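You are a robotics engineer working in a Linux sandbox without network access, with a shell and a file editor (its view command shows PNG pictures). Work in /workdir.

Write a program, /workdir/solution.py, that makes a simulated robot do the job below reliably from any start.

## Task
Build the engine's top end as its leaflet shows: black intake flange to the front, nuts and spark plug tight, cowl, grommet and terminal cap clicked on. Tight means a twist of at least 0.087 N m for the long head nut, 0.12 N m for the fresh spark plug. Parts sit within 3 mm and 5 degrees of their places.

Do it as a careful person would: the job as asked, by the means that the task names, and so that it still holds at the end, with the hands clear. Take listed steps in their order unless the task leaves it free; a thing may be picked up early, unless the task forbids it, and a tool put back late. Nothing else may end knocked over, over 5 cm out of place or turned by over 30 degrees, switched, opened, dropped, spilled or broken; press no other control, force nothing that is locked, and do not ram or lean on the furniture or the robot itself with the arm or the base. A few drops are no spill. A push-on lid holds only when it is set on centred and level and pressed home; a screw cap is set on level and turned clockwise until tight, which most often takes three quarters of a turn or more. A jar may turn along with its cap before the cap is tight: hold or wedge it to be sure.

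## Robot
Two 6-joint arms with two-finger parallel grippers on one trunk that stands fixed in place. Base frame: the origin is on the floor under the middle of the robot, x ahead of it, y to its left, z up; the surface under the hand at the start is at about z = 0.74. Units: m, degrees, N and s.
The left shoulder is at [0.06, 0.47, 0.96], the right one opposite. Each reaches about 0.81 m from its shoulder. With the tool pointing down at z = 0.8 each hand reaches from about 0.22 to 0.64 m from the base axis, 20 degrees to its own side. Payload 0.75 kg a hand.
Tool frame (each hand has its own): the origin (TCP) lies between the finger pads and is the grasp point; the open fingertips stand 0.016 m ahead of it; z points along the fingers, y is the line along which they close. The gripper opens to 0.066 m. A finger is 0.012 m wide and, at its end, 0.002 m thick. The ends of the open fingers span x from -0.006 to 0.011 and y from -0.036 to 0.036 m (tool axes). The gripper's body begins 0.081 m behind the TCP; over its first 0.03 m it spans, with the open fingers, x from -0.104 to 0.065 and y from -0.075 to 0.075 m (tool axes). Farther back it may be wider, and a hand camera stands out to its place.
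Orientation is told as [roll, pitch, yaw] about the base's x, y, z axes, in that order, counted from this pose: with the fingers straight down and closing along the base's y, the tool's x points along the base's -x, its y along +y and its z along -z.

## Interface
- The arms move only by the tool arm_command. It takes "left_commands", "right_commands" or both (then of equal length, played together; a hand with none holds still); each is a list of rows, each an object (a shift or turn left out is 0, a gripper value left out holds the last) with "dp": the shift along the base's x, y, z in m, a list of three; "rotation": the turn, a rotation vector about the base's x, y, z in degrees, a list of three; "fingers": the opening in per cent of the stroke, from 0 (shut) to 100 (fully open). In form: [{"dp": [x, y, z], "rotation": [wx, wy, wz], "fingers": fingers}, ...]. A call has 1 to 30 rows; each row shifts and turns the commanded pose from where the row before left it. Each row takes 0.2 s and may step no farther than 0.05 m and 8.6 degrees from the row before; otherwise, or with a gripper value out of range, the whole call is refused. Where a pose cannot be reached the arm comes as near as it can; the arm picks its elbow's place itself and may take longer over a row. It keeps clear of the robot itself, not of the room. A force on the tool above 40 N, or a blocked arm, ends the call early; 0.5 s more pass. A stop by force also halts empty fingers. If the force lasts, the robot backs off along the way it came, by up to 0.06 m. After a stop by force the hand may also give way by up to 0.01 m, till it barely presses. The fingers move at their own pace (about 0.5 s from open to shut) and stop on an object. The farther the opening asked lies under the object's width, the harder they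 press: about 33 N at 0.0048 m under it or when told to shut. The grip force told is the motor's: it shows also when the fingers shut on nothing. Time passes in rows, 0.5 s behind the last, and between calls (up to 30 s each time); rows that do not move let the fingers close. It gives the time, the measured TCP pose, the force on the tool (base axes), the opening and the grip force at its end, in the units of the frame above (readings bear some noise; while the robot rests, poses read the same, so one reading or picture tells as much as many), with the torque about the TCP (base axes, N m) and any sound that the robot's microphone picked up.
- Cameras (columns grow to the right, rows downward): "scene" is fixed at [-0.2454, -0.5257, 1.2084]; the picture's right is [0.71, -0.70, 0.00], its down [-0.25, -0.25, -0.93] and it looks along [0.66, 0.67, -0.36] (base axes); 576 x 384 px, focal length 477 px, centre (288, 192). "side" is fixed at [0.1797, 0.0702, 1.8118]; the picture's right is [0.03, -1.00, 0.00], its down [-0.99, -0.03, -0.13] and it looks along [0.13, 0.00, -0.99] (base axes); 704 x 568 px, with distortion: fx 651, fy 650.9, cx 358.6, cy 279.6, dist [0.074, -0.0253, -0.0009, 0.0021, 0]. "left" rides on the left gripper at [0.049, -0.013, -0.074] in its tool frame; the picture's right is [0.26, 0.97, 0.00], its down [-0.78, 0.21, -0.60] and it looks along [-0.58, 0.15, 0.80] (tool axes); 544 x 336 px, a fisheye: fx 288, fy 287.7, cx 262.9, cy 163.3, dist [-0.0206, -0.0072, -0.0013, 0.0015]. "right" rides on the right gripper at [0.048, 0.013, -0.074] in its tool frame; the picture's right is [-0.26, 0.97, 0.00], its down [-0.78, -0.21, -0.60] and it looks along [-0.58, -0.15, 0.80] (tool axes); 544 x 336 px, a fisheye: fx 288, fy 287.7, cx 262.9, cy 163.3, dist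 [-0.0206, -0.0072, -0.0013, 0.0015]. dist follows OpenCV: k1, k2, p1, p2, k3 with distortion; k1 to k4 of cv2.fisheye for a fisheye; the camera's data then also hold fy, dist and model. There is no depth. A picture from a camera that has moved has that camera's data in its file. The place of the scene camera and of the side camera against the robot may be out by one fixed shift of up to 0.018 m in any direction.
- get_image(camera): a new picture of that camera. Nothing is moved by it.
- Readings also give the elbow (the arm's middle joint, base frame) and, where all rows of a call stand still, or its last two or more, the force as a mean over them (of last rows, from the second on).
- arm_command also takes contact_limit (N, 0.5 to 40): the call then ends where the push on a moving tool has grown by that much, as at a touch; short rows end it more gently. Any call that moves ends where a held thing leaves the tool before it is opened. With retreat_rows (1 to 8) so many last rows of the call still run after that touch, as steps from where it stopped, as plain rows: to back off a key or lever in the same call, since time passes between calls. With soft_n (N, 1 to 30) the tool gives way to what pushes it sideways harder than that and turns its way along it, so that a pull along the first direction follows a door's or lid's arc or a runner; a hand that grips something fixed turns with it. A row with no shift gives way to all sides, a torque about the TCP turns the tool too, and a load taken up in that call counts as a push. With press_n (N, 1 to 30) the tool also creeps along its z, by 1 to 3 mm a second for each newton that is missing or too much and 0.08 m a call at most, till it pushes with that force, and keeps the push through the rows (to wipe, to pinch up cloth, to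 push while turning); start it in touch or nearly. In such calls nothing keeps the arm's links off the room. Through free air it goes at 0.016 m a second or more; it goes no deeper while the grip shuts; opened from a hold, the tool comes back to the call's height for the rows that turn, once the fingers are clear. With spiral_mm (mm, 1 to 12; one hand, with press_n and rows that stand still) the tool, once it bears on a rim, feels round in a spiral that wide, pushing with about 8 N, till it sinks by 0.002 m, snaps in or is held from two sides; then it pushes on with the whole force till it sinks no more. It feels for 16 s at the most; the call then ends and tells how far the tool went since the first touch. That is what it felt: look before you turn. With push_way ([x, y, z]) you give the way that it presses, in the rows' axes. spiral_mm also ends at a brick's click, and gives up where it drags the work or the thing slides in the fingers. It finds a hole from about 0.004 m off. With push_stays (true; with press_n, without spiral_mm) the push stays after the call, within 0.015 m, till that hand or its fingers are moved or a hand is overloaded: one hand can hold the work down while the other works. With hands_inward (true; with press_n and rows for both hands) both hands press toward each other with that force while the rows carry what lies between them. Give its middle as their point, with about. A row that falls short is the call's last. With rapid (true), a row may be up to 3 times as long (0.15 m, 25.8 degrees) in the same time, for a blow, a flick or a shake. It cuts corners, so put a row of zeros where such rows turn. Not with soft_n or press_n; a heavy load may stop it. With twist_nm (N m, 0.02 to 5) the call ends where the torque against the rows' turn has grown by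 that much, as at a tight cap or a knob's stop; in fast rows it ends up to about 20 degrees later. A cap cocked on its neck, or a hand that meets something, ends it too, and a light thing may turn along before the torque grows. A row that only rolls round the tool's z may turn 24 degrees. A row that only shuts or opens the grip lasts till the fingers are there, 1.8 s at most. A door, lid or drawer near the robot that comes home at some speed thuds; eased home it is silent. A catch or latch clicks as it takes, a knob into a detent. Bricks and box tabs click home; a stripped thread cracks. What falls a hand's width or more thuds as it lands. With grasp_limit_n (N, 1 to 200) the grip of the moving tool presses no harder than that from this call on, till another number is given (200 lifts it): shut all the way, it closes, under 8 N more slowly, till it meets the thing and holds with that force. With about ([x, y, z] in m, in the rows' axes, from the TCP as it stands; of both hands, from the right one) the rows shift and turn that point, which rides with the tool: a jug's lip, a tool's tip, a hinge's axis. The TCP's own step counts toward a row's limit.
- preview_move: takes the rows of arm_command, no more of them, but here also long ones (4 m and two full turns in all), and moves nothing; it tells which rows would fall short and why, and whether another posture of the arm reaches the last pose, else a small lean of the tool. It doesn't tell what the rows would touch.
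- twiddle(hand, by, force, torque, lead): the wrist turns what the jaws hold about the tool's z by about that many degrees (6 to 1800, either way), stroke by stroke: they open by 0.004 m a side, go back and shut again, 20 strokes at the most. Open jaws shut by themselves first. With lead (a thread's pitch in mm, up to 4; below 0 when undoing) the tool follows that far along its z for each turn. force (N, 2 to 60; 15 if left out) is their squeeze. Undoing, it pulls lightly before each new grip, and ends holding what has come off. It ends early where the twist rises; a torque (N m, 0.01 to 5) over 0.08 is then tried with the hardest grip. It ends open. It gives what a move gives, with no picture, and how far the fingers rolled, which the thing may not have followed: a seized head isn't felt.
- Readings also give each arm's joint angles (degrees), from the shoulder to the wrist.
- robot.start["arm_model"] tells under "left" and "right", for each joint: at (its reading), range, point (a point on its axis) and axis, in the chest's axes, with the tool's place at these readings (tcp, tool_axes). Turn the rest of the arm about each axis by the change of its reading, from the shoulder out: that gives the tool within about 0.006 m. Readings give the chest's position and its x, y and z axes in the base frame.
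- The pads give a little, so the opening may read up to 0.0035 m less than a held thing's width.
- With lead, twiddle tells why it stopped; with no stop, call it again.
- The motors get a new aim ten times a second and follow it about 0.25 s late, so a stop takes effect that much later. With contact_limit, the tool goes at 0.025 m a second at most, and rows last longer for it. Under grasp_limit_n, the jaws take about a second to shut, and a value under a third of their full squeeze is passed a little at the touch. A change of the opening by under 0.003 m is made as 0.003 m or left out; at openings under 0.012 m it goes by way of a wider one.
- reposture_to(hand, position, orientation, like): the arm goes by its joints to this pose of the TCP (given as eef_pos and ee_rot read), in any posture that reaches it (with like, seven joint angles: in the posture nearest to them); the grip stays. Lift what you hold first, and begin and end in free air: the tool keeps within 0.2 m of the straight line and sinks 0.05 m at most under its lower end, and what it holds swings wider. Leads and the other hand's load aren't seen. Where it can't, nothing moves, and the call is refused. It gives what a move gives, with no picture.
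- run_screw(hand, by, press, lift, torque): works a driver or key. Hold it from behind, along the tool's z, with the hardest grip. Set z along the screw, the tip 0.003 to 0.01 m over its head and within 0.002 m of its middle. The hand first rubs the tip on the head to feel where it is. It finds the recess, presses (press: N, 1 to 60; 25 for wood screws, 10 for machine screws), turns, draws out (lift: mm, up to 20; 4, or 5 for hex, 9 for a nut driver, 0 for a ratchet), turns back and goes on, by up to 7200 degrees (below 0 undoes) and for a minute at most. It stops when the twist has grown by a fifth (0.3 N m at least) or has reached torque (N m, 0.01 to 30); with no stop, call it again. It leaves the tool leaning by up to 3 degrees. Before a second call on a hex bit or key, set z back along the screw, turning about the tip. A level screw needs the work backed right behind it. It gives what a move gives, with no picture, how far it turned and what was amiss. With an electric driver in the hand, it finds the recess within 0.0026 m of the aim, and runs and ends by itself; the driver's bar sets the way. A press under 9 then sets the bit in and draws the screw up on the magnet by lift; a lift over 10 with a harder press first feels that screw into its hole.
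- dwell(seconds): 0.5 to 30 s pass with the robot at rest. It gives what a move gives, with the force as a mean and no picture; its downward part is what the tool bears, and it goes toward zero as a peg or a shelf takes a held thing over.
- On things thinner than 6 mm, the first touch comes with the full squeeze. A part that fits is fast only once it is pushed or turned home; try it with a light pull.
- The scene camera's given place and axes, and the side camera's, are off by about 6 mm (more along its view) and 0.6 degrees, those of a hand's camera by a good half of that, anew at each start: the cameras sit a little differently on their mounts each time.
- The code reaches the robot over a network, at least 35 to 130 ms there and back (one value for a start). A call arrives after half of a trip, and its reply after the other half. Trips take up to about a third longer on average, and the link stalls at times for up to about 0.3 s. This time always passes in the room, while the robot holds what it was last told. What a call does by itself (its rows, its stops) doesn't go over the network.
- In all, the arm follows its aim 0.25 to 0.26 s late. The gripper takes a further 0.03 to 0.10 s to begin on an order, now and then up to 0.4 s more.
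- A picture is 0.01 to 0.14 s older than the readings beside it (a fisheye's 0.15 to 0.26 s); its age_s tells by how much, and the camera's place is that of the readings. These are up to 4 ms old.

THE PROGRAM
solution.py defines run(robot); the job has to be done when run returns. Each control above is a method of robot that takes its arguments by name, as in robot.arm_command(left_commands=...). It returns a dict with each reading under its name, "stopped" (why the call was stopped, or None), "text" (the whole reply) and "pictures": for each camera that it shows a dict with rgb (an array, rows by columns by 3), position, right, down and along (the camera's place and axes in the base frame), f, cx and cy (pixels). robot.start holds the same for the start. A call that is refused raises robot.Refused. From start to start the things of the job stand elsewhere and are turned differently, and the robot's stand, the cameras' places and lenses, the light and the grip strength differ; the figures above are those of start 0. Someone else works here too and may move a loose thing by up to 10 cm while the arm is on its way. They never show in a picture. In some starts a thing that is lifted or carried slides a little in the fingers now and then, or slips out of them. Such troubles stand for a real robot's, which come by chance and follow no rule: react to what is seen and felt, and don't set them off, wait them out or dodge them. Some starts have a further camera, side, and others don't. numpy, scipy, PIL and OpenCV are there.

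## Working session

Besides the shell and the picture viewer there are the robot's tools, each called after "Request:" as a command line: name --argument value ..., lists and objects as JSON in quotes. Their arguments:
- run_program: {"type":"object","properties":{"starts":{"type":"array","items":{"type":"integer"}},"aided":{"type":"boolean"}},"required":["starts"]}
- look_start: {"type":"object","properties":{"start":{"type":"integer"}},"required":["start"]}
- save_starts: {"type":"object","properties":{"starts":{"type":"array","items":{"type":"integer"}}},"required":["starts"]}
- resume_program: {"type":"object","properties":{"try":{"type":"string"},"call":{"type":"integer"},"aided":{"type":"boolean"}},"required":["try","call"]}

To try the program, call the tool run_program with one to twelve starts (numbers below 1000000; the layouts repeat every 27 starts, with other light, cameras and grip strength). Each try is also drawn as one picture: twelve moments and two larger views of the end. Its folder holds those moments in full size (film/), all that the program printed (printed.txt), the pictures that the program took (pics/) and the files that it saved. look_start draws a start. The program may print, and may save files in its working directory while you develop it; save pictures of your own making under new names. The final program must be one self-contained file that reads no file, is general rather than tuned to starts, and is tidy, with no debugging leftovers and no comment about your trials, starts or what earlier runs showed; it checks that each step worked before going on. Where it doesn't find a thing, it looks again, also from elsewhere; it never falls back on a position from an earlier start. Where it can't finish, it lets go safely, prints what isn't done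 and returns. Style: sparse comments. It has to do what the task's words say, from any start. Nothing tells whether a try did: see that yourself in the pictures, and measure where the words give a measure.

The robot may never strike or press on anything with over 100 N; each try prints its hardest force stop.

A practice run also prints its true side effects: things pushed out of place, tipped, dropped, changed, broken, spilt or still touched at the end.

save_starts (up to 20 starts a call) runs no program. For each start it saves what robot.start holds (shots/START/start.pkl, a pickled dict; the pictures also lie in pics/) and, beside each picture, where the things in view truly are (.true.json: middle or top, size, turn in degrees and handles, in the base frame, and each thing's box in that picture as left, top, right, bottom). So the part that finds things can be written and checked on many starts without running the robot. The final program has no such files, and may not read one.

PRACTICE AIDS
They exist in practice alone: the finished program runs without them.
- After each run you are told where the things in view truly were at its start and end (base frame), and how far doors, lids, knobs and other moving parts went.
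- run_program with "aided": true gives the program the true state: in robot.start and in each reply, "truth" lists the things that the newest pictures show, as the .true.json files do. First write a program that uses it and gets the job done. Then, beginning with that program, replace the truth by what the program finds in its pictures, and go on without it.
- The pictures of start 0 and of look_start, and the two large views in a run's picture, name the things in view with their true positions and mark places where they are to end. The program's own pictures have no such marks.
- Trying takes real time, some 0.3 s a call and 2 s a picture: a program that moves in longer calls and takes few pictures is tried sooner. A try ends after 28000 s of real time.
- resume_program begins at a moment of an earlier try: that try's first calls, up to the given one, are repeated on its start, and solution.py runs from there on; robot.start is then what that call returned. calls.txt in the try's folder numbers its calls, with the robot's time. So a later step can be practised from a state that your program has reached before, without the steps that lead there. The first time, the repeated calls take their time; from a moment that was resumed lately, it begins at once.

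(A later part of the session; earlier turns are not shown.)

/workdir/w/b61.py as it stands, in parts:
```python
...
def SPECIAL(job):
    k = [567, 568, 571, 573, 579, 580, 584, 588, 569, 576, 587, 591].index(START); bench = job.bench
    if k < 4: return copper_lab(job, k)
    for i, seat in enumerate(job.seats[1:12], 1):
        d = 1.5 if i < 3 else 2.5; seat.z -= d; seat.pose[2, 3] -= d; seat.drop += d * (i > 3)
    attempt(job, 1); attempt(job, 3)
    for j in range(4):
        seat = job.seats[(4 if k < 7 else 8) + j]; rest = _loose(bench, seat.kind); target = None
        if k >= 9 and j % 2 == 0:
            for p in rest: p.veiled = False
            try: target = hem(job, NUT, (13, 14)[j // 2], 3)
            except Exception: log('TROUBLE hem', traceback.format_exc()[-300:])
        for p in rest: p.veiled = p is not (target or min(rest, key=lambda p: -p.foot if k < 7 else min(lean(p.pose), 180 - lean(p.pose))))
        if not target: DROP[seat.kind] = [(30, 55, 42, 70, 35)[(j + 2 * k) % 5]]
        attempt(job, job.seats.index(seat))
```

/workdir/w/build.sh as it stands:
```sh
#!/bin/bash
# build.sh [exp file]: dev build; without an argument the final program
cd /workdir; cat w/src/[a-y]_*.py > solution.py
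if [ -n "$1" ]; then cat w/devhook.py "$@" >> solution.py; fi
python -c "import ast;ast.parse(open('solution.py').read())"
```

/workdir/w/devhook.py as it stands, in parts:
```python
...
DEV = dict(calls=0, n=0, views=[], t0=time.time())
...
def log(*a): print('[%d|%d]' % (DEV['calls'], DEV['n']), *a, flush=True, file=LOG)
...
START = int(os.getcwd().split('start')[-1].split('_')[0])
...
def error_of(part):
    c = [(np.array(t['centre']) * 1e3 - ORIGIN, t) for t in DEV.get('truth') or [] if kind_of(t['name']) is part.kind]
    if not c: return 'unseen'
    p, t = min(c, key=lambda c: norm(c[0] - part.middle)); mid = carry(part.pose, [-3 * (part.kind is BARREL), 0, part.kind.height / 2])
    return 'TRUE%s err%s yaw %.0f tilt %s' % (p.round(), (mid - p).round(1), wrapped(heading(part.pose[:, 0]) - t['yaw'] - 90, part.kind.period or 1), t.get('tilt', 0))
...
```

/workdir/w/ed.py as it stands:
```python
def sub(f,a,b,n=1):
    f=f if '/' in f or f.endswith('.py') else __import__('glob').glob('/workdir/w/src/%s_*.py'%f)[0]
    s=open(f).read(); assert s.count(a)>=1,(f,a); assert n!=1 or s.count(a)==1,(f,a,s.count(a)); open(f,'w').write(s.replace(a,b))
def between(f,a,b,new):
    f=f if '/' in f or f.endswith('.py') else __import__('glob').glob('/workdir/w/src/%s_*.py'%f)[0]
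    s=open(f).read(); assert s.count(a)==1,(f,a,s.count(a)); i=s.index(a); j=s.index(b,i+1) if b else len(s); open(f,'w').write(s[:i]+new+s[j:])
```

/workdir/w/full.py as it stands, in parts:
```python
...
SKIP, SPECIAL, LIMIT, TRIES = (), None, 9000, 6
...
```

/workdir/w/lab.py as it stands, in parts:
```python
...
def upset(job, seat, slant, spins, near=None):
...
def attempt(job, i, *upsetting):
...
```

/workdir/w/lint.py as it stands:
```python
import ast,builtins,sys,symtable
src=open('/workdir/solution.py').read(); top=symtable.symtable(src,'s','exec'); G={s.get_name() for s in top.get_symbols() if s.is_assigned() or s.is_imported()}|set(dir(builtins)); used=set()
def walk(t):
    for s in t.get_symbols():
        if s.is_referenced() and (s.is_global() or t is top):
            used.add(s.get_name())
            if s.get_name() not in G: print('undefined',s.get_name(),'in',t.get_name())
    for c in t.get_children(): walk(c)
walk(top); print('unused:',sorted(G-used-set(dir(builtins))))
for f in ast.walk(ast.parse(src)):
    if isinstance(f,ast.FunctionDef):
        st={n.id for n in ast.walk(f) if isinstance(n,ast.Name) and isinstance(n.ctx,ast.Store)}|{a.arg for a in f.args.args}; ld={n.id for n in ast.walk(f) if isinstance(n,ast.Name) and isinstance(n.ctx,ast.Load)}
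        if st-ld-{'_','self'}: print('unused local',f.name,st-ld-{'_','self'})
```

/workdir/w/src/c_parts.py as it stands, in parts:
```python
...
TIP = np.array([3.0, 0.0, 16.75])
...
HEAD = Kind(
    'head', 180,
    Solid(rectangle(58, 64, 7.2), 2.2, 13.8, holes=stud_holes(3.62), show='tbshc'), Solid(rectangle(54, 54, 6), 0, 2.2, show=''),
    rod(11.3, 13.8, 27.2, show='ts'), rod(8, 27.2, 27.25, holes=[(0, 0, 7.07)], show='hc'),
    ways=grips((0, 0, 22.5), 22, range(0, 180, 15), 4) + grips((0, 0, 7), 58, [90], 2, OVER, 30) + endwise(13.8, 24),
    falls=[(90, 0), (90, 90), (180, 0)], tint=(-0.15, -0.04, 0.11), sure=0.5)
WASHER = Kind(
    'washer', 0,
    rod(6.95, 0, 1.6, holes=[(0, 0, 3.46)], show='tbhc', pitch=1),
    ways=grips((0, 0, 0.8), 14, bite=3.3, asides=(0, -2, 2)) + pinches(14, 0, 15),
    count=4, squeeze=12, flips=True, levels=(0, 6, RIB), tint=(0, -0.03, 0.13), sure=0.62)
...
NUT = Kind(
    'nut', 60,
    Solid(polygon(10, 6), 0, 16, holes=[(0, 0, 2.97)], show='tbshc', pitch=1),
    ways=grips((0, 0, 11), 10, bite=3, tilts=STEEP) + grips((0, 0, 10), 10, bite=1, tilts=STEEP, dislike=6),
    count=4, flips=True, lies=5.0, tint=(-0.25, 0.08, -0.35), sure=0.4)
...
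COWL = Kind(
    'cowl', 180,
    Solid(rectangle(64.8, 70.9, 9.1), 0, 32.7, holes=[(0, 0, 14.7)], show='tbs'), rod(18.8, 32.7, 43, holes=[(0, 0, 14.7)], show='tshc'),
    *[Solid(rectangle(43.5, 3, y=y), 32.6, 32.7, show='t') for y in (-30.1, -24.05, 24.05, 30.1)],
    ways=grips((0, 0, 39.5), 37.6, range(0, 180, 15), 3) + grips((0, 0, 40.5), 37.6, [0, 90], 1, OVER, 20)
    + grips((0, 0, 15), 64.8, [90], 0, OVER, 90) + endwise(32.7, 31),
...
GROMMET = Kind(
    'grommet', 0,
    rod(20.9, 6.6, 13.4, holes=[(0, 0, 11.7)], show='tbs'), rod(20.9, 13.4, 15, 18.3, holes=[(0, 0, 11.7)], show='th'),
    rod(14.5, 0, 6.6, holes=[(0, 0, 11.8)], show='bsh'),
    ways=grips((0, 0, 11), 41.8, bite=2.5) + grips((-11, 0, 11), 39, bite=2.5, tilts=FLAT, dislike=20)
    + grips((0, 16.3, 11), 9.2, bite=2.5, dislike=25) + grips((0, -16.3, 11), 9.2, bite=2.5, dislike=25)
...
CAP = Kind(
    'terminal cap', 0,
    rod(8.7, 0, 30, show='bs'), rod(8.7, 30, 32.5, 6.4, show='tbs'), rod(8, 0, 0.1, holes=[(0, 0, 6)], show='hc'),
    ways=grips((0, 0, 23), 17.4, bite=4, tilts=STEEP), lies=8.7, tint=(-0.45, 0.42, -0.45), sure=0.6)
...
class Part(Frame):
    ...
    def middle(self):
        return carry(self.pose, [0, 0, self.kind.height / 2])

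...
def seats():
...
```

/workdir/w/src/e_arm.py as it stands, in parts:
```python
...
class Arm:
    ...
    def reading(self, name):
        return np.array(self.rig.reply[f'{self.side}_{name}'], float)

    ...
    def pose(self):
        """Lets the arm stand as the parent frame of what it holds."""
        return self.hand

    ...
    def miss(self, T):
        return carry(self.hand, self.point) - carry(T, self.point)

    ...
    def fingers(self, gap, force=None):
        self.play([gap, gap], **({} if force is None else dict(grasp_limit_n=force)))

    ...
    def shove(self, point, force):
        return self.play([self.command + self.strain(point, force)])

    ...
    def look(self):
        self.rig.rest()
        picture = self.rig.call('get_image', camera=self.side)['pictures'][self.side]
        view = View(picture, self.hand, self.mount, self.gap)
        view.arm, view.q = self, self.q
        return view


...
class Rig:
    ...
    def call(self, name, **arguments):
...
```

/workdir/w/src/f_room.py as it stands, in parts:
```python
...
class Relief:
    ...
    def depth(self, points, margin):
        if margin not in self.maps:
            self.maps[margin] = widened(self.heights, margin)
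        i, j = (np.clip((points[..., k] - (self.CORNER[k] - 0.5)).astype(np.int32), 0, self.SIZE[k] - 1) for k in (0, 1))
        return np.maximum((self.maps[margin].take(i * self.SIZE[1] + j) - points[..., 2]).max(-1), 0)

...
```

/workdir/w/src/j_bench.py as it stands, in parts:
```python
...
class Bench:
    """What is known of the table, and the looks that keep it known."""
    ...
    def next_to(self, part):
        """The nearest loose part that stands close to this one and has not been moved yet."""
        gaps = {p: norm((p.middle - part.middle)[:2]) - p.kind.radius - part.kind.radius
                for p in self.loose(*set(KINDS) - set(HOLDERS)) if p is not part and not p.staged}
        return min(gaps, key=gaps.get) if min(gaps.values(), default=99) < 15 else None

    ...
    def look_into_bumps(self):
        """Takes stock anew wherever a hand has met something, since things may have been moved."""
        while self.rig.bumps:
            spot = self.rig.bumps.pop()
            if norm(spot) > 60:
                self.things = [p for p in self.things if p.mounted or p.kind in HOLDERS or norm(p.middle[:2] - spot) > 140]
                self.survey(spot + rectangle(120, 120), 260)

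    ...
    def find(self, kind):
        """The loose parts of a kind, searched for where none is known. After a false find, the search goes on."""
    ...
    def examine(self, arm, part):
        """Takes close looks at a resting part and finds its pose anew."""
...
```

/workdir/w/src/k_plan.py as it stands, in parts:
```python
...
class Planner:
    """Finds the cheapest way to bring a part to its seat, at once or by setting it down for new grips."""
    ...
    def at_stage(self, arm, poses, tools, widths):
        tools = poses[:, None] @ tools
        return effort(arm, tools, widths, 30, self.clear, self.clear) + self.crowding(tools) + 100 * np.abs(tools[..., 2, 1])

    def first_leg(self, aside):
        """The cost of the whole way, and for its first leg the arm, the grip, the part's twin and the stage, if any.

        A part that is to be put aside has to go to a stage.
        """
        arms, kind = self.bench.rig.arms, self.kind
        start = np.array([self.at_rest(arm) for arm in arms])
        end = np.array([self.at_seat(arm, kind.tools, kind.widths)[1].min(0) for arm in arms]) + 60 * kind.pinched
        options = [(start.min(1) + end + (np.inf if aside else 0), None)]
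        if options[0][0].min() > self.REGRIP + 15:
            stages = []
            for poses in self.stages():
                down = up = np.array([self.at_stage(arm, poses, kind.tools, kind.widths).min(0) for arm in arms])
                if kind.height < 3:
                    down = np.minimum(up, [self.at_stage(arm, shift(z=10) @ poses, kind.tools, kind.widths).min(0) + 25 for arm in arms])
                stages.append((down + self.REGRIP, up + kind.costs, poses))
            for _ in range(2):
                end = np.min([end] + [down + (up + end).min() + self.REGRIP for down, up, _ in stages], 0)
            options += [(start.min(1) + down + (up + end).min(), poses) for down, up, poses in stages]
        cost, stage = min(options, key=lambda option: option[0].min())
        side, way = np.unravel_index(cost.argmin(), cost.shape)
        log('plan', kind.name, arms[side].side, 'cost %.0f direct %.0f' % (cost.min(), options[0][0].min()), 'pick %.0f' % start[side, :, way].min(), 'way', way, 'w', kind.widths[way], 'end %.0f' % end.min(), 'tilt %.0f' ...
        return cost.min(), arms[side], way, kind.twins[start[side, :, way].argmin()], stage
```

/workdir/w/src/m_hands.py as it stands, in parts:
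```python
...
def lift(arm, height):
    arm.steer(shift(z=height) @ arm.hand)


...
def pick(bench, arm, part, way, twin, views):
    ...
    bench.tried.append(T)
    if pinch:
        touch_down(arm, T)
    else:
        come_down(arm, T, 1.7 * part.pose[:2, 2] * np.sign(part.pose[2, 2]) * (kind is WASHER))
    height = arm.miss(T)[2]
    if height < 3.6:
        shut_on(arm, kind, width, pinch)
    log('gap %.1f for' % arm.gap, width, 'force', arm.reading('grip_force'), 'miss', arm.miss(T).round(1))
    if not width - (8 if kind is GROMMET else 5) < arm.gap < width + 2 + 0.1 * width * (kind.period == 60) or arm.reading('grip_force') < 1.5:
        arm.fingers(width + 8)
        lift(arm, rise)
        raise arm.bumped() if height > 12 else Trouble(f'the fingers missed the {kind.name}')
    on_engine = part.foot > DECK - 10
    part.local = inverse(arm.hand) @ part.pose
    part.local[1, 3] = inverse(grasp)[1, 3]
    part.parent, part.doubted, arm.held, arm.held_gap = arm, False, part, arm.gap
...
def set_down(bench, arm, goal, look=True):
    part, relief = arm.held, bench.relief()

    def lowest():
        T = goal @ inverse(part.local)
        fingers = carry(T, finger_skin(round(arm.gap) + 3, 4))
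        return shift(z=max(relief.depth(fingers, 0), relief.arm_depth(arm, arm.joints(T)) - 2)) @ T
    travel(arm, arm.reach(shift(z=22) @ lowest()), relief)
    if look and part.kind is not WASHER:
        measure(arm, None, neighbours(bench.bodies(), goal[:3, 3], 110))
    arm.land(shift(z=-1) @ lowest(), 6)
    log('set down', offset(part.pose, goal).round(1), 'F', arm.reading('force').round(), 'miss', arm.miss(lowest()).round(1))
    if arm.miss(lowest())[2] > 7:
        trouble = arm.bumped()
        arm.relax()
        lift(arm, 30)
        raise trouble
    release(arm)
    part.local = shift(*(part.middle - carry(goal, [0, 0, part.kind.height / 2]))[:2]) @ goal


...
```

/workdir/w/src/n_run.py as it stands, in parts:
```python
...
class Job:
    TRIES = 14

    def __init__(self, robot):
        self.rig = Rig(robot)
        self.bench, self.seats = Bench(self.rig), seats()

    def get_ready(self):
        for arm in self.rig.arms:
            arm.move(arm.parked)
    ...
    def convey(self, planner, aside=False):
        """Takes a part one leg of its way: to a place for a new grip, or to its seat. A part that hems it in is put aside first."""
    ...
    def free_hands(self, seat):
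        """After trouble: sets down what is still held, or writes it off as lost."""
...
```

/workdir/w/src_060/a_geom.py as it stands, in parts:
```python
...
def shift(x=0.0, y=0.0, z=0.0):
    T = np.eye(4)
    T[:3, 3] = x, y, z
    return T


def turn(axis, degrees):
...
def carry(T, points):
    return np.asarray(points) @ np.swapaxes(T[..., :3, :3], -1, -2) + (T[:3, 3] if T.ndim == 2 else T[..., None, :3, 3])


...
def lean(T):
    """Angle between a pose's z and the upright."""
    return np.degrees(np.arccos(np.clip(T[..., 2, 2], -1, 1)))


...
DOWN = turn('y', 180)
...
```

```bash
cd /workdir/w && python - <<'E'
from ed import *
sub('m',"if arm.miss(lowest())[2] > 7:","if arm.miss(lowest())[2] > 11:")
sub('n',"TRIES = 14","TRIES = 16")
E
cat > b62.py <<'E'

LIMIT = 2100; TRIES = 9
_loose = Bench.loose
Bench.loose = lambda self, *kinds: [p for p in _loose(self, *kinds) if not getattr(p, 'veiled', 0)]
VAR = [None]
_shut_on = shut_on
def shut_on(arm, kind, width, pinch):
    if not pinch or VAR[0] is None: return _shut_on(arm, kind, width, pinch)
    press, squeeze, force = VAR[0]
    if press: arm.shove(TIP, [0, 0, -press])
    arm.fingers(width - squeeze, 200)
    if force: arm.fingers(0, force)
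def pinch_lab(job, k, seat, V):
    bench, kind = job.bench, seat.kind
    for p in _loose(bench, kind)[1:]: p.veiled = True
    arm, part = upset(job, seat, 0, (0,), (-60, 130 if k % 2 else -130))
    for j in range(40):
        if time.time() - DEV['t0'] > LIMIT: break
        VAR[0] = V[(j + k) % len(V)]; want = (0, 12, 26)[j // len(V) % 3]; bench.tried = []; ok = False
        try:
            job.free_hands(seat)
            part = bench.find(kind)[0]; arm = job.rig.left if part.middle[1] > 20 else job.rig.right
            views = bench.examine(arm, part); pl = Planner(bench, part, seat); c = pl.at_rest(arm) + 999 * ~kind.pinched + 10 * np.abs(np.array([lean(t @ DOWN) for t in kind.tools]) - want)
            i, way = np.unravel_index(c.argmin(), c.shape); home = part.pose @ kind.twins[i]
            pick(bench, arm, part, way, kind.twins[i], views)
            arm.rig.call('dwell', seconds=1.0); lift(arm, 4); ok = True; arm.look()
            log('PINCH', VAR[0], 'tilt %.0f' % lean(kind.tools[way] @ DOWN), 'ok', arm.gap, float(arm.reading('grip_force')), error_of(part))
            set_down(bench, arm, home, look=False)
        except Trouble as trouble:
            if not ok: log('PINCH', VAR[0], 'tilt %.0f' % lean(kind.tools[way] @ DOWN), 'no', trouble)
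def copper_rounds(job):
    bench, seat = job.bench, job.seats[2]
    attempt(job, 0, 0, (0,), (-60, -130)); attempt(job, 1); Job.TRIES = 14; attempt(job, 2, 0, (0,), (-60, 130 if START % 2 else -130)); attempt(job, 3)
    for i in 4, 5, 6:
        rest = _loose(bench, WASHER)
        for p in rest: p.veiled = p is not rest[0]
        attempt(job, i, 0, (0,), (-120, 100 * (i - 5)))
def hem(job, kind, i, gap):
    bench, seat = job.bench, job.seats[i]; part = bench.find(seat.kind)[0]; pl = Planner(bench, part, seat); best = []; K = seat.kind
    for target in _loose(bench, kind):
        relief = bench.relief([part]); poses = []
        for a in range(0, 360, 30):
            for r in np.arange(10, 70, 1.):
                T = shift(*target.middle[:2]) @ turn('z', a) @ shift(r)
                if relief.depth(carry(T, K.shape.edges[:, :3]) * [1, 1, 0] + [0, 0, .5], gap) == 0 and r > 0.7 * K.radius:
                    if r < 0.8 * K.radius + 14 and T[0, 3] > -230 + K.radius and T[1, 3] > -320 + K.radius: poses.append(T)
                    break
        for arm in job.rig.arms if poses else ():
            P = (np.array(poses)[:, None] @ K.turns[::len(K.turns) // 8 + 1]).reshape(-1, 4, 4)
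            c = pl.at_stage(arm, P, K.tools, K.widths) + pl.at_rest(arm).min(0) - 30 * (lean(target.pose) > 45)
            j, way = np.unravel_index(c.argmin(), c.shape); best.append((c.min(), arm, way, P[j], target))
    c, arm, way, goal, target = min(best, key=lambda b: b[0]); log('=== hem', K.name, c, goal[:3, 3].round(), target.middle.round())
    views = bench.examine(arm, part); twin = K.twins[pl.at_rest(arm)[:, way].argmin()]
    pick(bench, arm, part, way, twin, views); set_down(bench, arm, goal)
    return target
_at_rest = Planner.at_rest
def at_rest(self, arm):
    return _at_rest(self, arm) + 400 * bool(getattr(self.part, 'hemmed', 0) and self.bench.next_to(self.part))
Planner.at_rest = at_rest
def lowered(job):
    for i, seat in enumerate(job.seats[1:], 1):
        d = 1.5 if i < 3 else 2.5; seat.z -= d; seat.pose[2, 3] -= d; seat.drop += d * (3 < i < 12)
        if i > 11: seat.gates = [(a - d, b - d) for a, b in seat.gates]
    attempt(job, 1); attempt(job, 3)
def hem_lab(job):
    bench = job.bench; lowered(job)
    for j in range(2):
        rest = _loose(bench, NUT); target = None
        for p in rest: p.veiled = False
        try: target = hem(job, NUT, (13, 14)[j], 2); target.hemmed = 1
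        except Exception: log('TROUBLE hem', traceback.format_exc()[-300:])
        for p in rest: p.veiled = p is not target and target is not None
        attempt(job, 8 + j)
    attempt(job, 13); attempt(job, 14)
_stages = Planner.stages
FORCED = []
def stages(self):
    if FORCED and not self.bench.rig.bumps and FORCED[0][0] is self.kind:
        return iter([shift(*FORCED[0][1]) @ turn('z', yaw) @ self.kind.turns for yaw in range(0, 360, 45)])
    return _stages(self)
Planner.stages = stages
def stale_lab(job):
    bench = job.bench
    for i, kind, d in ((1, COWL, (25, 10)), (8, GROMMET, (14, 5)), (15, COWL, (-20, 30)), (9, HEAD, (15, -22)), (3, CAP, (12, 15))):
        seat = job.seats[i]
        try:
            other = bench.find(kind)[0]; bench.things.remove(other); FORCED[:] = [(seat.kind, other.middle[:2] + d)]; log('=== stale', seat.kind.name, 'onto', kind.name, other.middle.round())
            part = min(bench.find(seat.kind), key=lambda p: min(lean(p.pose), 180 - lean(p.pose)))
            job.convey(Planner(bench, part, seat), aside=True)
        except Trouble as trouble: log('TROUBLE', trouble)
        except IndexError: log('TROUBLE not found')
        FORCED.clear()
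        for _ in range(3):
            try: job.free_hands(seat); bench.look_into_bumps(); break
            except Trouble as trouble: log('TROUBLE', trouble)
        log('THINGS', [p.kind.name for p in bench.things])
        if time.time() - DEV['t0'] > LIMIT: break
def SPECIAL(job):
    k = [600, 601, 602, 603, 604, 605, 606, 607, 608, 609, 610, 587].index(START); bench = job.bench
    if k < 3: return pinch_lab(job, k, job.seats[4], [(5, 3, 6), (0, 3, None), (0, 3, 6), (5, 3, None)])
    if k < 5: return pinch_lab(job, k, job.seats[0], [(5, 1.8, 3), (0, 1.6, None), (5, 1.8, 1.5), (0, 1.8, 3)])
    if k < 7: return copper_rounds(job)
    if k < 9: return hem_lab(job)
    if k < 11: return stale_lab(job)
    lowered(job); Job.secure = _secure; attempt(job, 13); attempt(job, 14)
E
cd /workdir && w/build.sh w/full.py w/lab.py w/b62.py && python w/lint.py; ls w/resume.txt
```

```text
unused: ['TRACE', 'run', 'shots', 'true_of']
unused local shot {'P', 'ims'}
unused local secure {'seat'}
unused local copper_rounds {'seat'}
unused local SPECIAL {'bench'}
ls: cannot access 'w/resume.txt': No such file or directory
```

Request:
run_program --starts '[600,601,602,603,604,605,606,607,608,609,610,587]' --aided true

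```text
start 600: the program ran to its end; ended at 2118 s after 1908 calls; force stops 0; side effects: none; picture: runs/062_start600/film.png
truly, at the start (base frame, m): base gasket middle [0.306, 0.257, 0.756], turned -88.0 degrees; cylinder barrel middle [0.534, 0.265, 0.764], turned -66.0 degrees; copper head gasket middle [0.305, 0.16, 0.756], turned -90.0 degrees; cylinder head middle [0.424, 0.289, 0.754], turned 166.0 degrees; head washer middle [0.285, -0.179, 0.756], turned -90.0 degrees; head washer middle [0.288, -0.21, 0.747], turned -88.0 degrees; head washer middle [0.286, -0.252, 0.747], turned -89.0 degrees; head washer middle [0.285, -0.296, 0.747], turned -77.0 degrees; long head nut middle [0.233, -0.061, 0.748], turned -127.0 degrees; long head nut middle [0.33, -0.17, 0.748], turned -79.0 degrees; long head nut middle [0.365, -0.179, 0.748], turned -85.0 degrees; long head nut middle [0.335, -0.29, 0.745], turned -144.0 degrees; fresh spark plug middle [0.415, -0.17, 0.767], turned -90.0 degrees; red cowl middle [0.416, -0.27, 0.761], turned -142.0 degrees; cowl grommet middle [0.527, -0.171, 0.747], turned -83.0 degrees; terminal cap middle [0.553, -0.264, 0.756], turned -97.0 degrees
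truly, at the end (base frame, m): base gasket middle [0.306, 0.257, 0.756], turned -88.0 degrees; cylinder barrel middle [0.534, 0.265, 0.764], turned -66.0 degrees; copper head gasket middle [0.305, 0.16, 0.756], turned -90.0 degrees; cylinder head middle [0.424, 0.289, 0.754], turned 166.0 degrees; head washer middle [0.285, -0.179, 0.756], turned -90.0 degrees; head washer middle [0.288, -0.21, 0.747], turned -88.0 degrees; head washer middle [0.332, -0.033, 0.741], turned 157.0 degrees; head washer middle [0.285, -0.296, 0.747], turned -77.0 degrees; long head nut middle [0.233, -0.061, 0.748], turned -127.0 degrees; long head nut middle [0.33, -0.17, 0.748], turned -79.0 degrees; long head nut middle [0.365, -0.179, 0.748], turned -85.0 degrees; long head nut middle [0.335, -0.29, 0.745], turned -144.0 degrees; fresh spark plug middle [0.415, -0.17, 0.767], turned -90.0 degrees; red cowl middle [0.416, -0.27, 0.761], turned -142.0 degrees; cowl grommet middle [0.527, -0.171, 0.747], turned -83.0 degrees; terminal cap middle [0.553, -0.264, 0.756], turned -97.0 degrees
done 0 t=2118 real 2158 cpu 85

start 601: the program ran to its end; ended at 1995 s after 1780 calls; force stops 0; side effects: none; picture: runs/062_start601/film.png
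truly, at the start (base frame, m): base gasket middle [0.403, 0.196, 0.756], turned -94.0 degrees; cylinder barrel middle [0.596, 0.061, 0.764], turned -140.0 degrees; copper head gasket middle [0.405, 0.11, 0.756], turned -90.0 degrees; cylinder head middle [0.55, 0.219, 0.754], turned 139.0 degrees; head washer middle [0.385, -0.229, 0.756], turned -90.0 degrees; head washer middle [0.382, -0.287, 0.747], turned -90.0 degrees; head washer middle [0.383, -0.326, 0.752], turned -89.0 degrees; head washer middle [0.385, -0.361, 0.756], turned -90.0 degrees; long head nut middle [0.449, -0.215, 0.745], turned -132.0 degrees; long head nut middle [0.344, -0.21, 0.748], turned -87.0 degrees; long head nut middle [0.439, -0.288, 0.748], turned -110.0 degrees; long head nut middle [0.476, -0.258, 0.748], turned -95.0 degrees; fresh spark plug middle [0.515, -0.22, 0.767], turned -90.0 degrees; red cowl middle [0.544, -0.314, 0.761], turned 2.0 degrees; cowl grommet middle [0.631, -0.183, 0.747], turned -55.0 degrees; terminal cap middle [0.672, -0.286, 0.756], turned -55.0 degrees
truly, at the end (base frame, m): base gasket middle [0.403, 0.196, 0.756], turned -94.0 degrees; cylinder barrel middle [0.596, 0.061, 0.764], turned -140.0 degrees; copper head gasket middle [0.405, 0.11, 0.756], turned -90.0 degrees; cylinder head middle [0.55, 0.219, 0.754], turned 139.0 degrees; head washer middle [0.385, -0.229, 0.756], turned -90.0 degrees; head washer middle [0.382, -0.287, 0.747], turned -90.0 degrees; head washer middle [0.383, -0.326, 0.752], turned -89.0 degrees; head washer middle [0.325, -0.097, 0.741], turned 38.0 degrees; long head nut middle [0.449, -0.215, 0.745], turned -132.0 degrees; long head nut middle [0.344, -0.21, 0.748], turned -87.0 degrees; long head nut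 middle [0.439, -0.288, 0.748], turned -110.0 degrees; long head nut middle [0.476, -0.258, 0.748], turned -95.0 degrees; fresh spark plug middle [0.515, -0.22, 0.767], turned -90.0 degrees; red cowl middle [0.544, -0.314, 0.761], turned 2.0 degrees; cowl grommet middle [0.631, -0.183, 0.747], turned -55.0 degrees; terminal cap middle [0.672, -0.286, 0.756], turned -55.0 degrees
done 0 t=1995 real 1980 cpu 86

start 602: the program ran to its end; ended at 326 s after 236 calls; force stops 0; side effects: none; picture: runs/062_start602/film.png
truly, at the start (base frame, m): base gasket middle [0.355, 0.3, 0.756], turned -90.0 degrees; cylinder barrel middle [0.47, 0.189, 0.764], turned -116.0 degrees; copper head gasket middle [0.355, 0.21, 0.756], turned -90.0 degrees; cylinder head middle [0.665, 0.211, 0.754], turned 5.0 degrees; head washer middle [0.329, -0.142, 0.747], turned -87.0 degrees; head washer middle [0.335, -0.173, 0.756], turned -90.0 degrees; head washer middle [0.335, -0.217, 0.756], turned -90.0 degrees; head washer middle [0.339, -0.248, 0.747], turned -95.0 degrees; long head nut middle [0.416, -0.012, 0.748], turned -93.0 degrees; long head nut middle [0.385, -0.205, 0.748], turned -104.0 degrees; long head nut middle [0.371, -0.252, 0.745], turned -28.0 degrees; long head nut middle [0.379, -0.13, 0.748], turned -115.0 degrees; fresh spark plug middle [0.44, -0.102, 0.749], turned -111.0 degrees; red cowl middle [0.467, -0.232, 0.761], turned -143.0 degrees; cowl grommet middle [0.527, -0.125, 0.747], turned -109.0 degrees; terminal cap middle [0.58, -0.117, 0.756], turned -88.0 degrees
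truly, at the end (base frame, m): base gasket middle [0.355, 0.3, 0.756], turned -90.0 degrees; cylinder barrel middle [0.47, 0.189, 0.764], turned -116.0 degrees; copper head gasket middle [0.355, 0.21, 0.756], turned -90.0 degrees; cylinder head middle [0.665, 0.211, 0.754], turned 5.0 degrees; head washer middle [0.329, -0.142, 0.747], turned -87.0 degrees; head washer middle [0.335, -0.173, 0.756], turned -90.0 degrees; head washer middle [0.335, -0.217, 0.756], turned -90.0 degrees; head washer middle [0.559, -0.273, 0.741], turned 69.0 degrees; long head nut middle [0.416, -0.012, 0.748], turned -93.0 degrees; long head nut middle [0.385, -0.205, 0.748], turned -104.0 degrees; long head nut middle [0.371, -0.252, 0.745], turned -28.0 degrees; long head nut middle [0.379, -0.13, 0.748], turned -115.0 degrees; fresh spark plug middle [0.44, -0.102, 0.749], turned -111.0 degrees; red cowl middle [0.467, -0.232, 0.761], turned -143.0 degrees; cowl grommet middle [0.527, -0.125, 0.747], turned -109.0 degrees; terminal cap middle [0.58, -0.117, 0.756], turned -88.0 degrees
urred:

Traceback (most recent call last):
  File "solution.py", line 2483, in run
    if SPECIAL: SPECIAL(job)
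                ~~~~~~~^^^^^
  File "solution.py", line 2641, in SPECIAL
    if k < 3: return pinch_lab(job, k, job.seats[4], [(5, 3, 6), (0, 3, None), (0, 3, 6), (5, 3, None)])
                     ~~~~~~~~~^^^^^^^^^^^^^^^^^^^^^^^^^^^^^^^^^^^^^^^^^^^^^^^^^^^^^^^^^^^^^^^^^^^^^^^^^^
  File "solution.py", line 2571, in pinch_lab
    if not ok: log('PINCH', VAR[0], 'tilt %.0f' % lean(kind.tools[way] @ DOWN), 'no', trouble)
                                                                  ^^^
UnboundLocalError: cannot access local variable 'way' where it is not associated with a value

start 603: the program ran to its end; ended at 2187 s after 1972 calls; force stops 0; side effects: none; picture: runs/062_start603/film.png
truly, at the start (base frame, m): base gasket middle [0.355, 0.2, 0.756], turned -90.0 degrees; cylinder barrel middle [0.446, 0.143, 0.764], turned -70.0 degrees; copper head gasket middle [0.356, 0.113, 0.756], turned -86.0 degrees; cylinder head middle [0.331, 0.292, 0.754], turned 174.0 degrees; head washer middle [0.335, -0.229, 0.756], turned -90.0 degrees; head washer middle [0.335, -0.273, 0.756], turned -90.0 degrees; head washer middle [0.332, -0.328, 0.75], turned -95.0 degrees; head washer middle [0.335, -0.361, 0.756], turned -90.0 degrees; long head nut middle [0.476, -0.169, 0.748], turned -101.0 degrees; long head nut middle [0.28, -0.235, 0.748], turned -67.0 degrees; long head nut middle [0.286, -0.276, 0.745], turned -169.0 degrees; long head nut middle [0.446, -0.276, 0.745], turned -167.0 degrees; fresh spark plug middle [0.465, -0.22, 0.767], turned -90.0 degrees; red cowl middle [0.485, -0.354, 0.761], turned -86.0 degrees; cowl grommet middle [0.579, -0.167, 0.747], turned -58.0 degrees; terminal cap middle [0.704, -0.268, 0.749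], turned 40.0 degrees
truly, at the end (base frame, m): base gasket middle [0.574, 0.033, 0.741], turned 127.0 degrees; cylinder barrel middle [0.446, 0.143, 0.764], turned -70.0 degrees; copper head gasket middle [0.356, 0.113, 0.756], turned -86.0 degrees; cylinder head middle [0.331, 0.292, 0.754], turned 174.0 degrees; head washer middle [0.335, -0.229, 0.756], turned -90.0 degrees; head washer middle [0.335, -0.273, 0.756], turned -90.0 degrees; head washer middle [0.332, -0.328, 0.75], turned -95.0 degrees; head washer middle [0.335, -0.361, 0.756], turned -90.0 degrees; long head nut middle [0.476, -0.169, 0.748], turned -101.0 degrees; long head nut middle [0.28, -0.235, 0.748], turned -67.0 degrees; long head nut middle [0.286, -0.276, 0.745], turned -169.0 degrees; long head nut middle [0.446, -0.276, 0.745], turned -167.0 degrees; fresh spark plug middle [0.465, -0.22, 0.767], turned -90.0 degrees; red cowl middle [0.485, -0.354, 0.761], turned -86.0 degrees; cowl grommet middle [0.579, -0.167, 0.747], turned -58.0 degrees; terminal cap middle [0.704, -0.268, 0.749], turned 40.0 degrees
done 0 t=2187 real 2124 cpu 69

start 604: the program ran to its end; ended at 2094 s after 1935 calls; force stops 0; side effects: none; picture: runs/062_start604/film.png
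truly, at the start (base frame, m): base gasket middle [0.355, 0.3, 0.756], turned -90.0 degrees; cylinder barrel middle [0.458, 0.206, 0.764], turned 29.0 degrees; copper head gasket middle [0.355, 0.21, 0.756], turned -90.0 degrees; cylinder head middle [0.637, 0.314, 0.754], turned -28.0 degrees; head washer middle [0.336, -0.129, 0.756], turned -90.0 degrees; head washer middle [0.329, -0.161, 0.747], turned -91.0 degrees; head washer middle [0.335, -0.217, 0.756], turned -90.0 degrees; head washer middle [0.335, -0.261, 0.756], turned -90.0 degrees; long head nut middle [0.404, -0.016, 0.745], turned 96.0 degrees; long head nut middle [0.382, -0.167, 0.745], turned 137.0 degrees; long head nut middle [0.288, -0.209, 0.748], turned -64.0 degrees; long head nut middle [0.431, -0.275, 0.748], turned -86.0 degrees; fresh spark plug middle [0.465, -0.12, 0.767], turned -90.0 degrees; red cowl middle [0.463, -0.207, 0.761], turned -106.0 degrees; cowl grommet middle [0.527, -0.103, 0.747], turned -96.0 degrees; terminal cap middle [0.558, -0.184, 0.756], turned -70.0 degrees
truly, at the end (base frame, m): base gasket middle [0.601, 0.136, 0.741], turned 34.0 degrees; cylinder barrel middle [0.458, 0.206, 0.764], turned 29.0 degrees; copper head gasket middle [0.355, 0.21, 0.756], turned -90.0 degrees; cylinder head middle [0.637, 0.314, 0.754], turned -28.0 degrees; head washer middle [0.336, -0.129, 0.756], turned -90.0 degrees; head washer middle [0.329, -0.161, 0.747], turned -91.0 degrees; head washer middle [0.335, -0.217, 0.756], turned -90.0 degrees; head washer middle [0.335, -0.261, 0.756], turned -90.0 degrees; long head nut middle [0.404, -0.016, 0.745], turned 96.0 degrees; long head nut middle [0.382, -0.167, 0.745], turned 137.0 degrees; long head nut middle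 [0.288, -0.209, 0.748], turned -64.0 degrees; long head nut middle [0.431, -0.275, 0.748], turned -86.0 degrees; fresh spark plug middle [0.465, -0.12, 0.767], turned -90.0 degrees; red cowl middle [0.463, -0.207, 0.761], turned -106.0 degrees; cowl grommet middle [0.527, -0.103, 0.747], turned -96.0 degrees; terminal cap middle [0.558, -0.184, 0.756], turned -70.0 degrees
done 0 t=2094 real 2107 cpu 80

start 605: the program ran to its end; ended at 1476 s after 1183 calls; force stops 0; side effects: none; picture: runs/062_start605/film.png
truly, at the start (base frame, m): base gasket middle [0.303, 0.402, 0.756], turned -89.0 degrees; cylinder barrel middle [0.447, 0.316, 0.764], turned -131.0 degrees; copper head gasket middle [0.305, 0.31, 0.756], turned -90.0 degrees; cylinder head middle [0.487, 0.421, 0.754], turned 111.0 degrees; head washer middle [0.285, -0.029, 0.756], turned -90.0 degrees; head washer middle [0.286, -0.06, 0.747], turned -92.0 degrees; head washer middle [0.285, -0.117, 0.756], turned -90.0 degrees; head washer middle [0.285, -0.161, 0.756], turned -90.0 degrees; long head nut middle [0.369, 0.051, 0.745], turned -179.0 degrees; long head nut middle [0.352, -0.09, 0.748], turned -120.0 degrees; long head nut middle [0.334, -0.033, 0.745], turned -161.0 degrees; long head nut middle [0.463, -0.033, 0.748], turned -105.0 degrees; fresh spark plug middle [0.415, -0.02, 0.767], turned -90.0 degrees; red cowl middle [0.444, -0.127, 0.761], turned -105.0 degrees; cowl grommet middle [0.542, 0.073, 0.747], turned -98.0 degrees; terminal cap middle [0.521, -0.039, 0.756], turned -60.0 degrees
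truly, at the end (base frame, m): base gasket middle [0.441, 0.129, 0.823], turned -90.0 degrees; cylinder barrel middle [0.438, 0.129, 0.848], turned -90.0 degrees; copper head gasket middle [0.44, 0.13, 0.872], turned 0.0 degrees; cylinder head middle [0.441, 0.13, 0.887], turned 90.0 degrees; head washer middle [0.285, -0.029, 0.756], turned -90.0 degrees; head washer middle [0.42, 0.15, 0.888], turned -68.0 degrees; head washer middle [0.42, 0.11, 0.888], turned 150.0 degrees; head washer middle [0.46, 0.15, 0.888], turned -97.0 degrees; long head nut middle [0.369, 0.051, 0.745], turned -179.0 degrees; long head nut middle [0.352, -0.09, 0.748], turned -120.0 degrees; long head nut middle [0.334, -0.033, 0.745], turned -161.0 degrees; long head nut middle [0.463, -0.033, 0.748], turned -105.0 degrees; fresh spark plug middle [0.415, -0.02, 0.767], turned -90.0 degrees; red cowl middle [0.444, -0.127, 0.761], turned -105.0 degrees; cowl grommet middle [0.542, 0.073, 0.747], turned -98.0 degrees; terminal cap middle [0.521, -0.039, 0.756], turned -60.0 degrees
done 7 t=1476 real 1761 cpu 174

start 606: the program ran to its end; ended at 1732 s after 1254 calls; force stops 0; side effects: none; picture: runs/062_start606/film.png
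truly, at the start (base frame, m): base gasket middle [0.355, 0.3, 0.756], turned -90.0 degrees; cylinder barrel middle [0.446, 0.32, 0.764], turned 69.0 degrees; copper head gasket middle [0.355, 0.21, 0.756], turned -90.0 degrees; cylinder head middle [0.477, 0.185, 0.754], turned -100.0 degrees; head washer middle [0.335, -0.129, 0.756], turned -90.0 degrees; head washer middle [0.333, -0.186, 0.747], turned -92.0 degrees; head washer middle [0.335, -0.217, 0.756], turned -90.0 degrees; head washer middle [0.335, -0.261, 0.756], turned -90.0 degrees; long head nut middle [0.415, -0.042, 0.745], turned -21.0 degrees; long head nut middle [0.359, -0.087, 0.748], turned -54.0 degrees; long head nut middle [0.298, -0.144, 0.748], turned -95.0 degrees; long head nut middle [0.401, -0.24, 0.745], turned 37.0 degrees; fresh spark plug middle [0.465, -0.12, 0.767], turned -90.0 degrees; red cowl middle [0.468, -0.237, 0.761], turned -80.0 degrees; cowl grommet middle [0.565, -0.083, 0.747], turned -71.0 degrees; terminal cap middle [0.629, -0.158, 0.756], turned -119.0 degrees
truly, at the end (base frame, m): base gasket middle [0.49, 0.029, 0.823], turned 90.0 degrees; cylinder barrel middle [0.487, 0.03, 0.848], turned -90.0 degrees; copper head gasket middle [0.491, 0.03, 0.872], turned 0.0 degrees; cylinder head middle [0.49, 0.029, 0.887], turned -90.0 degrees; head washer middle [0.335, -0.129, 0.756], turned -90.0 degrees; head washer middle [0.47, 0.05, 0.888], turned 157.0 degrees; head washer middle [0.47, 0.01, 0.888], turned 23.0 degrees; head washer middle [0.51, 0.05, 0.888], turned -83.0 degrees; long head nut middle [0.415, -0.042, 0.745], turned -21.0 degrees; long head nut middle [0.359, -0.087, 0.748], turned -54.0 degrees; long head nut middle [0.298,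 -0.144, 0.748], turned -95.0 degrees; long head nut middle [0.401, -0.24, 0.745], turned 37.0 degrees; fresh spark plug middle [0.465, -0.12, 0.767], turned -90.0 degrees; red cowl middle [0.468, -0.237, 0.761], turned -80.0 degrees; cowl grommet middle [0.565, -0.083, 0.747], turned -71.0 degrees; terminal cap middle [0.629, -0.158, 0.756], turned -119.0 degrees
done 7 t=1732 real 1979 cpu 221

start 607: the program ran to its end; ended at 1482 s after 1301 calls; force stops 0; side effects: none; picture: runs/062_start607/film.png
truly, at the start (base frame, m): base gasket middle [0.355, 0.3, 0.756], turned -90.0 degrees; cylinder barrel middle [0.47, 0.19, 0.764], turned 45.0 degrees; copper head gasket middle [0.355, 0.215, 0.756], turned -91.0 degrees; cylinder head middle [0.437, 0.315, 0.754], turned 93.0 degrees; head washer middle [0.335, -0.129, 0.756], turned -90.0 degrees; head washer middle [0.335, -0.173, 0.756], turned -90.0 degrees; head washer middle [0.337, -0.229, 0.747], turned -103.0 degrees; head washer middle [0.335, -0.261, 0.756], turned -90.0 degrees; long head nut middle [0.482, -0.074, 0.748], turned -112.0 degrees; long head nut middle [0.4, -0.129, 0.745], turned -133.0 degrees; long head nut middle [0.283, -0.144, 0.748], turned -65.0 degrees; long head nut middle [0.491, -0.162, 0.748], turned -125.0 degrees; fresh spark plug middle [0.465, -0.12, 0.767], turned -90.0 degrees; red cowl middle [0.477, -0.236, 0.761], turned -93.0 degrees; cowl grommet middle [0.618, -0.142, 0.747], turned -105.0 degrees; terminal cap middle [0.59, -0.245, 0.749], turned -154.0 degrees
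truly, at the end (base frame, m): base gasket middle [0.355, 0.3, 0.756], turned -90.0 degrees; cylinder barrel middle [0.488, 0.03, 0.846], turned -90.0 degrees; copper head gasket middle [0.355, 0.215, 0.756], turned -91.0 degrees; cylinder head middle [0.49, 0.029, 0.884], turned 91.0 degrees; head washer middle [0.335, -0.129, 0.756], turned -90.0 degrees; head washer middle [0.335, -0.173, 0.756], turned -90.0 degrees; head washer middle [0.337, -0.229, 0.747], turned -103.0 degrees; head washer middle [0.335, -0.261, 0.756], turned -90.0 degrees; long head nut middle [0.482, -0.074, 0.748], turned -112.0 degrees; long head nut middle [0.47, 0.01, 0.902], turned -148.0 degrees; long head nut middle [0.51, 0.05, 0.902], turned -57.0 degrees; long head nut middle [0.491, -0.162, 0.748], turned -125.0 degrees; fresh spark plug middle [0.465, -0.12, 0.767], turned -90.0 degrees; red cowl middle [0.491, 0.028, 0.902], turned 91.0 degrees; cowl grommet middle [0.577, 0.154, 0.747], turned 61.0 degrees; terminal cap middle [0.59, -0.245, 0.749], turned -154.0 degrees
done 5 t=1482 real 2112 cpu 123

start 608: the program ran to its end; ended at 1826 s after 1452 calls; force stops 0; side effects: none; picture: runs/062_start608/film.png
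truly, at the start (base frame, m): base gasket middle [0.404, 0.346, 0.756], turned -92.0 degrees; cylinder barrel middle [0.521, 0.286, 0.764], turned -35.0 degrees; copper head gasket middle [0.402, 0.262, 0.756], turned -93.0 degrees; cylinder head middle [0.627, 0.346, 0.754], turned 104.0 degrees; head washer middle [0.385, -0.079, 0.756], turned -90.0 degrees; head washer middle [0.385, -0.123, 0.756], turned -90.0 degrees; head washer middle [0.387, -0.154, 0.747], turned -92.0 degrees; head washer middle [0.385, -0.211, 0.756], turned -90.0 degrees; long head nut middle [0.339, 0.016, 0.748], turned -126.0 degrees; long head nut middle [0.346, -0.085, 0.745], turned -104.0 degrees; long head nut middle [0.448, -0.114, 0.748], turned -71.0 degrees; long head nut middle [0.438, -0.179, 0.748], turned -96.0 degrees; fresh spark plug middle [0.515, -0.07, 0.767], turned -90.0 degrees; red cowl middle [0.54, -0.172, 0.761], turned -105.0 degrees; cowl grommet middle [0.609, -0.056, 0.747], turned 60.0 degrees; terminal cap middle [0.621, -0.143, 0.756], turned -88.0 degrees
truly, at the end (base frame, m): base gasket middle [0.404, 0.346, 0.756], turned -92.0 degrees; cylinder barrel middle [0.537, 0.08, 0.846], turned -90.0 degrees; copper head gasket middle [0.402, 0.262, 0.756], turned -93.0 degrees; cylinder head middle [0.54, 0.081, 0.884], turned 90.0 degrees; head washer middle [0.385, -0.079, 0.756], turned -90.0 degrees; head washer middle [0.385, -0.123, 0.756], turned -90.0 degrees; head washer middle [0.387, -0.154, 0.747], turned -92.0 degrees; head washer middle [0.385, -0.211, 0.756], turned -90.0 degrees; long head nut middle [0.339, 0.016, 0.748], turned -126.0 degrees; long head nut middle [0.346, -0.085, 0.745], turned -104.0 degrees; long head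 nut middle [0.52, 0.06, 0.902], turned -117.0 degrees; long head nut middle [0.56, 0.1, 0.902], turned -111.0 degrees; fresh spark plug middle [0.515, -0.07, 0.767], turned -90.0 degrees; red cowl middle [0.541, 0.078, 0.906], turned -83.0 degrees; cowl grommet middle [0.506, 0.252, 0.747], turned 121.0 degrees; terminal cap middle [0.621, -0.143, 0.756], turned -88.0 degrees
done 4 t=1826 real 2200 cpu 186

start 609: the program ran to its end; ended at 719 s after 562 calls; force stops 0; side effects: none; picture: runs/062_start609/film.png
truly, at the start (base frame, m): base gasket middle [0.305, 0.35, 0.756], turned -90.0 degrees; cylinder barrel middle [0.477, 0.217, 0.764], turned 108.0 degrees; copper head gasket middle [0.305, 0.26, 0.756], turned -90.0 degrees; cylinder head middle [0.425, 0.343, 0.754], turned 69.0 degrees; head washer middle [0.285, -0.079, 0.756], turned -90.0 degrees; head washer middle [0.282, -0.135, 0.747], turned -80.0 degrees; head washer middle [0.285, -0.167, 0.756], turned -90.0 degrees; head washer middle [0.285, -0.211, 0.756], turned -90.0 degrees; long head nut middle [0.406, -0.017, 0.745], turned 157.0 degrees; long head nut middle [0.358, -0.116, 0.748], turned -101.0 degrees; long head nut middle [0.247, -0.087, 0.745], turned 7.0 degrees; long head nut middle [0.447, -0.107, 0.748], turned -77.0 degrees; fresh spark plug middle [0.415, -0.07, 0.767], turned -90.0 degrees; red cowl middle [0.45, -0.173, 0.761], turned -96.0 degrees; cowl grommet middle [0.558, 0.037, 0.747], turned -127.0 degrees; terminal cap middle [0.505, -0.085, 0.756], turned -92.0 degrees
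truly, at the end (base frame, m): base gasket middle [0.305, 0.35, 0.756], turned -90.0 degrees; cylinder barrel middle [0.477, 0.217, 0.764], turned 108.0 degrees; copper head gasket middle [0.305, 0.26, 0.756], turned -90.0 degrees; cylinder head middle [0.376, -0.156, 0.754], turned -90.0 degrees; head washer middle [0.285, -0.079, 0.756], turned -90.0 degrees; head washer middle [0.282, -0.135, 0.747], turned -80.0 degrees; head washer middle [0.285, -0.167, 0.756], turned -90.0 degrees; head washer middle [0.285, -0.211, 0.756], turned -90.0 degrees; long head nut middle [0.406, -0.017, 0.745], turned 157.0 degrees; long head nut middle [0.358, -0.115, 0.748], turned -100.0 degrees; long head nut middle [0.247, -0.087, 0.745], turned 7.0 degrees; long head nut middle [0.593, 0.058, 0.745], turned 111.0 degrees; fresh spark plug middle [0.415, -0.07, 0.767], turned -90.0 degrees; red cowl middle [0.377, -0.259, 0.761], turned -61.0 degrees; cowl grommet middle [0.558, 0.037, 0.747], turned -127.0 degrees; terminal cap middle [0.365, -0.201, 0.756], turned -96.0 degrees
done 0 t=719 real 842 cpu 75

start 610: the program ran to its end; ended at 627 s after 478 calls; force stops 0; side effects: none; picture: runs/062_start610/film.png
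truly, at the start (base frame, m): base gasket middle [0.355, 0.25, 0.756], turned -90.0 degrees; cylinder barrel middle [0.454, 0.177, 0.764], turned -46.0 degrees; copper head gasket middle [0.353, 0.165, 0.756], turned -89.0 degrees; cylinder head middle [0.391, 0.022, 0.754], turned 96.0 degrees; head washer middle [0.335, -0.179, 0.756], turned -90.0 degrees; head washer middle [0.335, -0.223, 0.756], turned -90.0 degrees; head washer middle [0.335, -0.267, 0.756], turned -90.0 degrees; head washer middle [0.338, -0.297, 0.747], turned -87.0 degrees; long head nut middle [0.403, -0.233, 0.748], turned -92.0 degrees; long head nut middle [0.438, -0.214, 0.745], turned -145.0 degrees; long head nut middle [0.385, -0.265, 0.745], turned 2.0 degrees; long head nut middle [0.389, -0.32, 0.745], turned -82.0 degrees; fresh spark plug middle [0.465, -0.17, 0.767], turned -90.0 degrees; red cowl middle [0.471, -0.3, 0.761], turned -90.0 degrees; cowl grommet middle [0.585, -0.172, 0.747], turned -101.0 degrees; terminal cap middle [0.531, -0.165, 0.756], turned -56.0 degrees
truly, at the end (base frame, m): base gasket middle [0.355, 0.25, 0.756], turned -90.0 degrees; cylinder barrel middle [0.454, 0.177, 0.764], turned -46.0 degrees; copper head gasket middle [0.353, 0.165, 0.756], turned -89.0 degrees; cylinder head middle [0.482, -0.238, 0.754], turned 79.0 degrees; head washer middle [0.335, -0.179, 0.756], turned -90.0 degrees; head washer middle [0.335, -0.223, 0.756], turned -90.0 degrees; head washer middle [0.335, -0.267, 0.756], turned -90.0 degrees; head washer middle [0.338, -0.297, 0.747], turned -87.0 degrees; long head nut middle [0.617, -0.162, 0.745], turned -72.0 degrees; long head nut middle [0.438, -0.214, 0.745], turned -145.0 degrees; long head nut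 middle [0.385, -0.265, 0.745], turned 2.0 degrees; long head nut middle [0.389, -0.321, 0.745], turned -84.0 degrees; fresh spark plug middle [0.465, -0.17, 0.767], turned -90.0 degrees; red cowl middle [0.478, -0.35, 0.761], turned -43.0 degrees; cowl grommet middle [0.582, -0.169, 0.747], turned -116.0 degrees; terminal cap middle [0.361, -0.307, 0.749], turned 165.0 degrees
done 0 t=627 real 761 cpu 65

start 587: the program ran to its end; ended at 617 s after 526 calls; force stops 0; side effects: none; picture: runs/062_start587/film.png
truly, at the start (base frame, m): base gasket middle [0.405, 0.3, 0.756], turned -90.0 degrees; cylinder barrel middle [0.63, 0.172, 0.764], turned -150.0 degrees; copper head gasket middle [0.405, 0.21, 0.756], turned -90.0 degrees; cylinder head middle [0.524, 0.195, 0.754], turned -81.0 degrees; head washer middle [0.385, -0.129, 0.756], turned -90.0 degrees; head washer middle [0.385, -0.173, 0.756], turned -90.0 degrees; head washer middle [0.386, -0.204, 0.747], turned -80.0 degrees; head washer middle [0.385, -0.261, 0.756], turned -90.0 degrees; long head nut middle [0.496, -0.064, 0.745], turned -139.0 degrees; long head nut middle [0.425, -0.186, 0.745], turned 119.0 degrees; long head nut middle [0.436, -0.151, 0.748], turned -64.0 degrees; long head nut middle [0.351, -0.162, 0.748], turned -89.0 degrees; fresh spark plug middle [0.515, -0.12, 0.767], turned -90.0 degrees; red cowl middle [0.509, -0.191, 0.761], turned -108.0 degrees; cowl grommet middle [0.671, -0.139, 0.747], turned -96.0 degrees; terminal cap middle [0.583, -0.148, 0.756], turned -60.0 degrees
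truly, at the end (base frame, m): base gasket middle [0.405, 0.3, 0.756], turned -90.0 degrees; cylinder barrel middle [0.537, 0.03, 0.846], turned -90.0 degrees; copper head gasket middle [0.405, 0.21, 0.756], turned -90.0 degrees; cylinder head middle [0.539, 0.03, 0.884], turned -90.0 degrees; head washer middle [0.385, -0.129, 0.756], turned -90.0 degrees; head washer middle [0.385, -0.173, 0.756], turned -90.0 degrees; head washer middle [0.386, -0.204, 0.747], turned -80.0 degrees; head washer middle [0.385, -0.261, 0.756], turned -90.0 degrees; long head nut middle [0.496, -0.064, 0.745], turned -139.0 degrees; long head nut middle [0.425, -0.186, 0.745], turned 119.0 degrees; long head nut middle [0.436, -0.151, 0.748], turned -64.0 degrees; long head nut middle [0.351, -0.162, 0.748], turned -89.0 degrees; fresh spark plug middle [0.515, -0.12, 0.767], turned -90.0 degrees; red cowl middle [0.539, 0.03, 0.896], turned -90.0 degrees; cowl grommet middle [0.539, 0.03, 0.919], turned -82.0 degrees; terminal cap middle [0.583, -0.148, 0.756], turned -60.0 degrees
done 4 t=617 real 880 cpu 65
```

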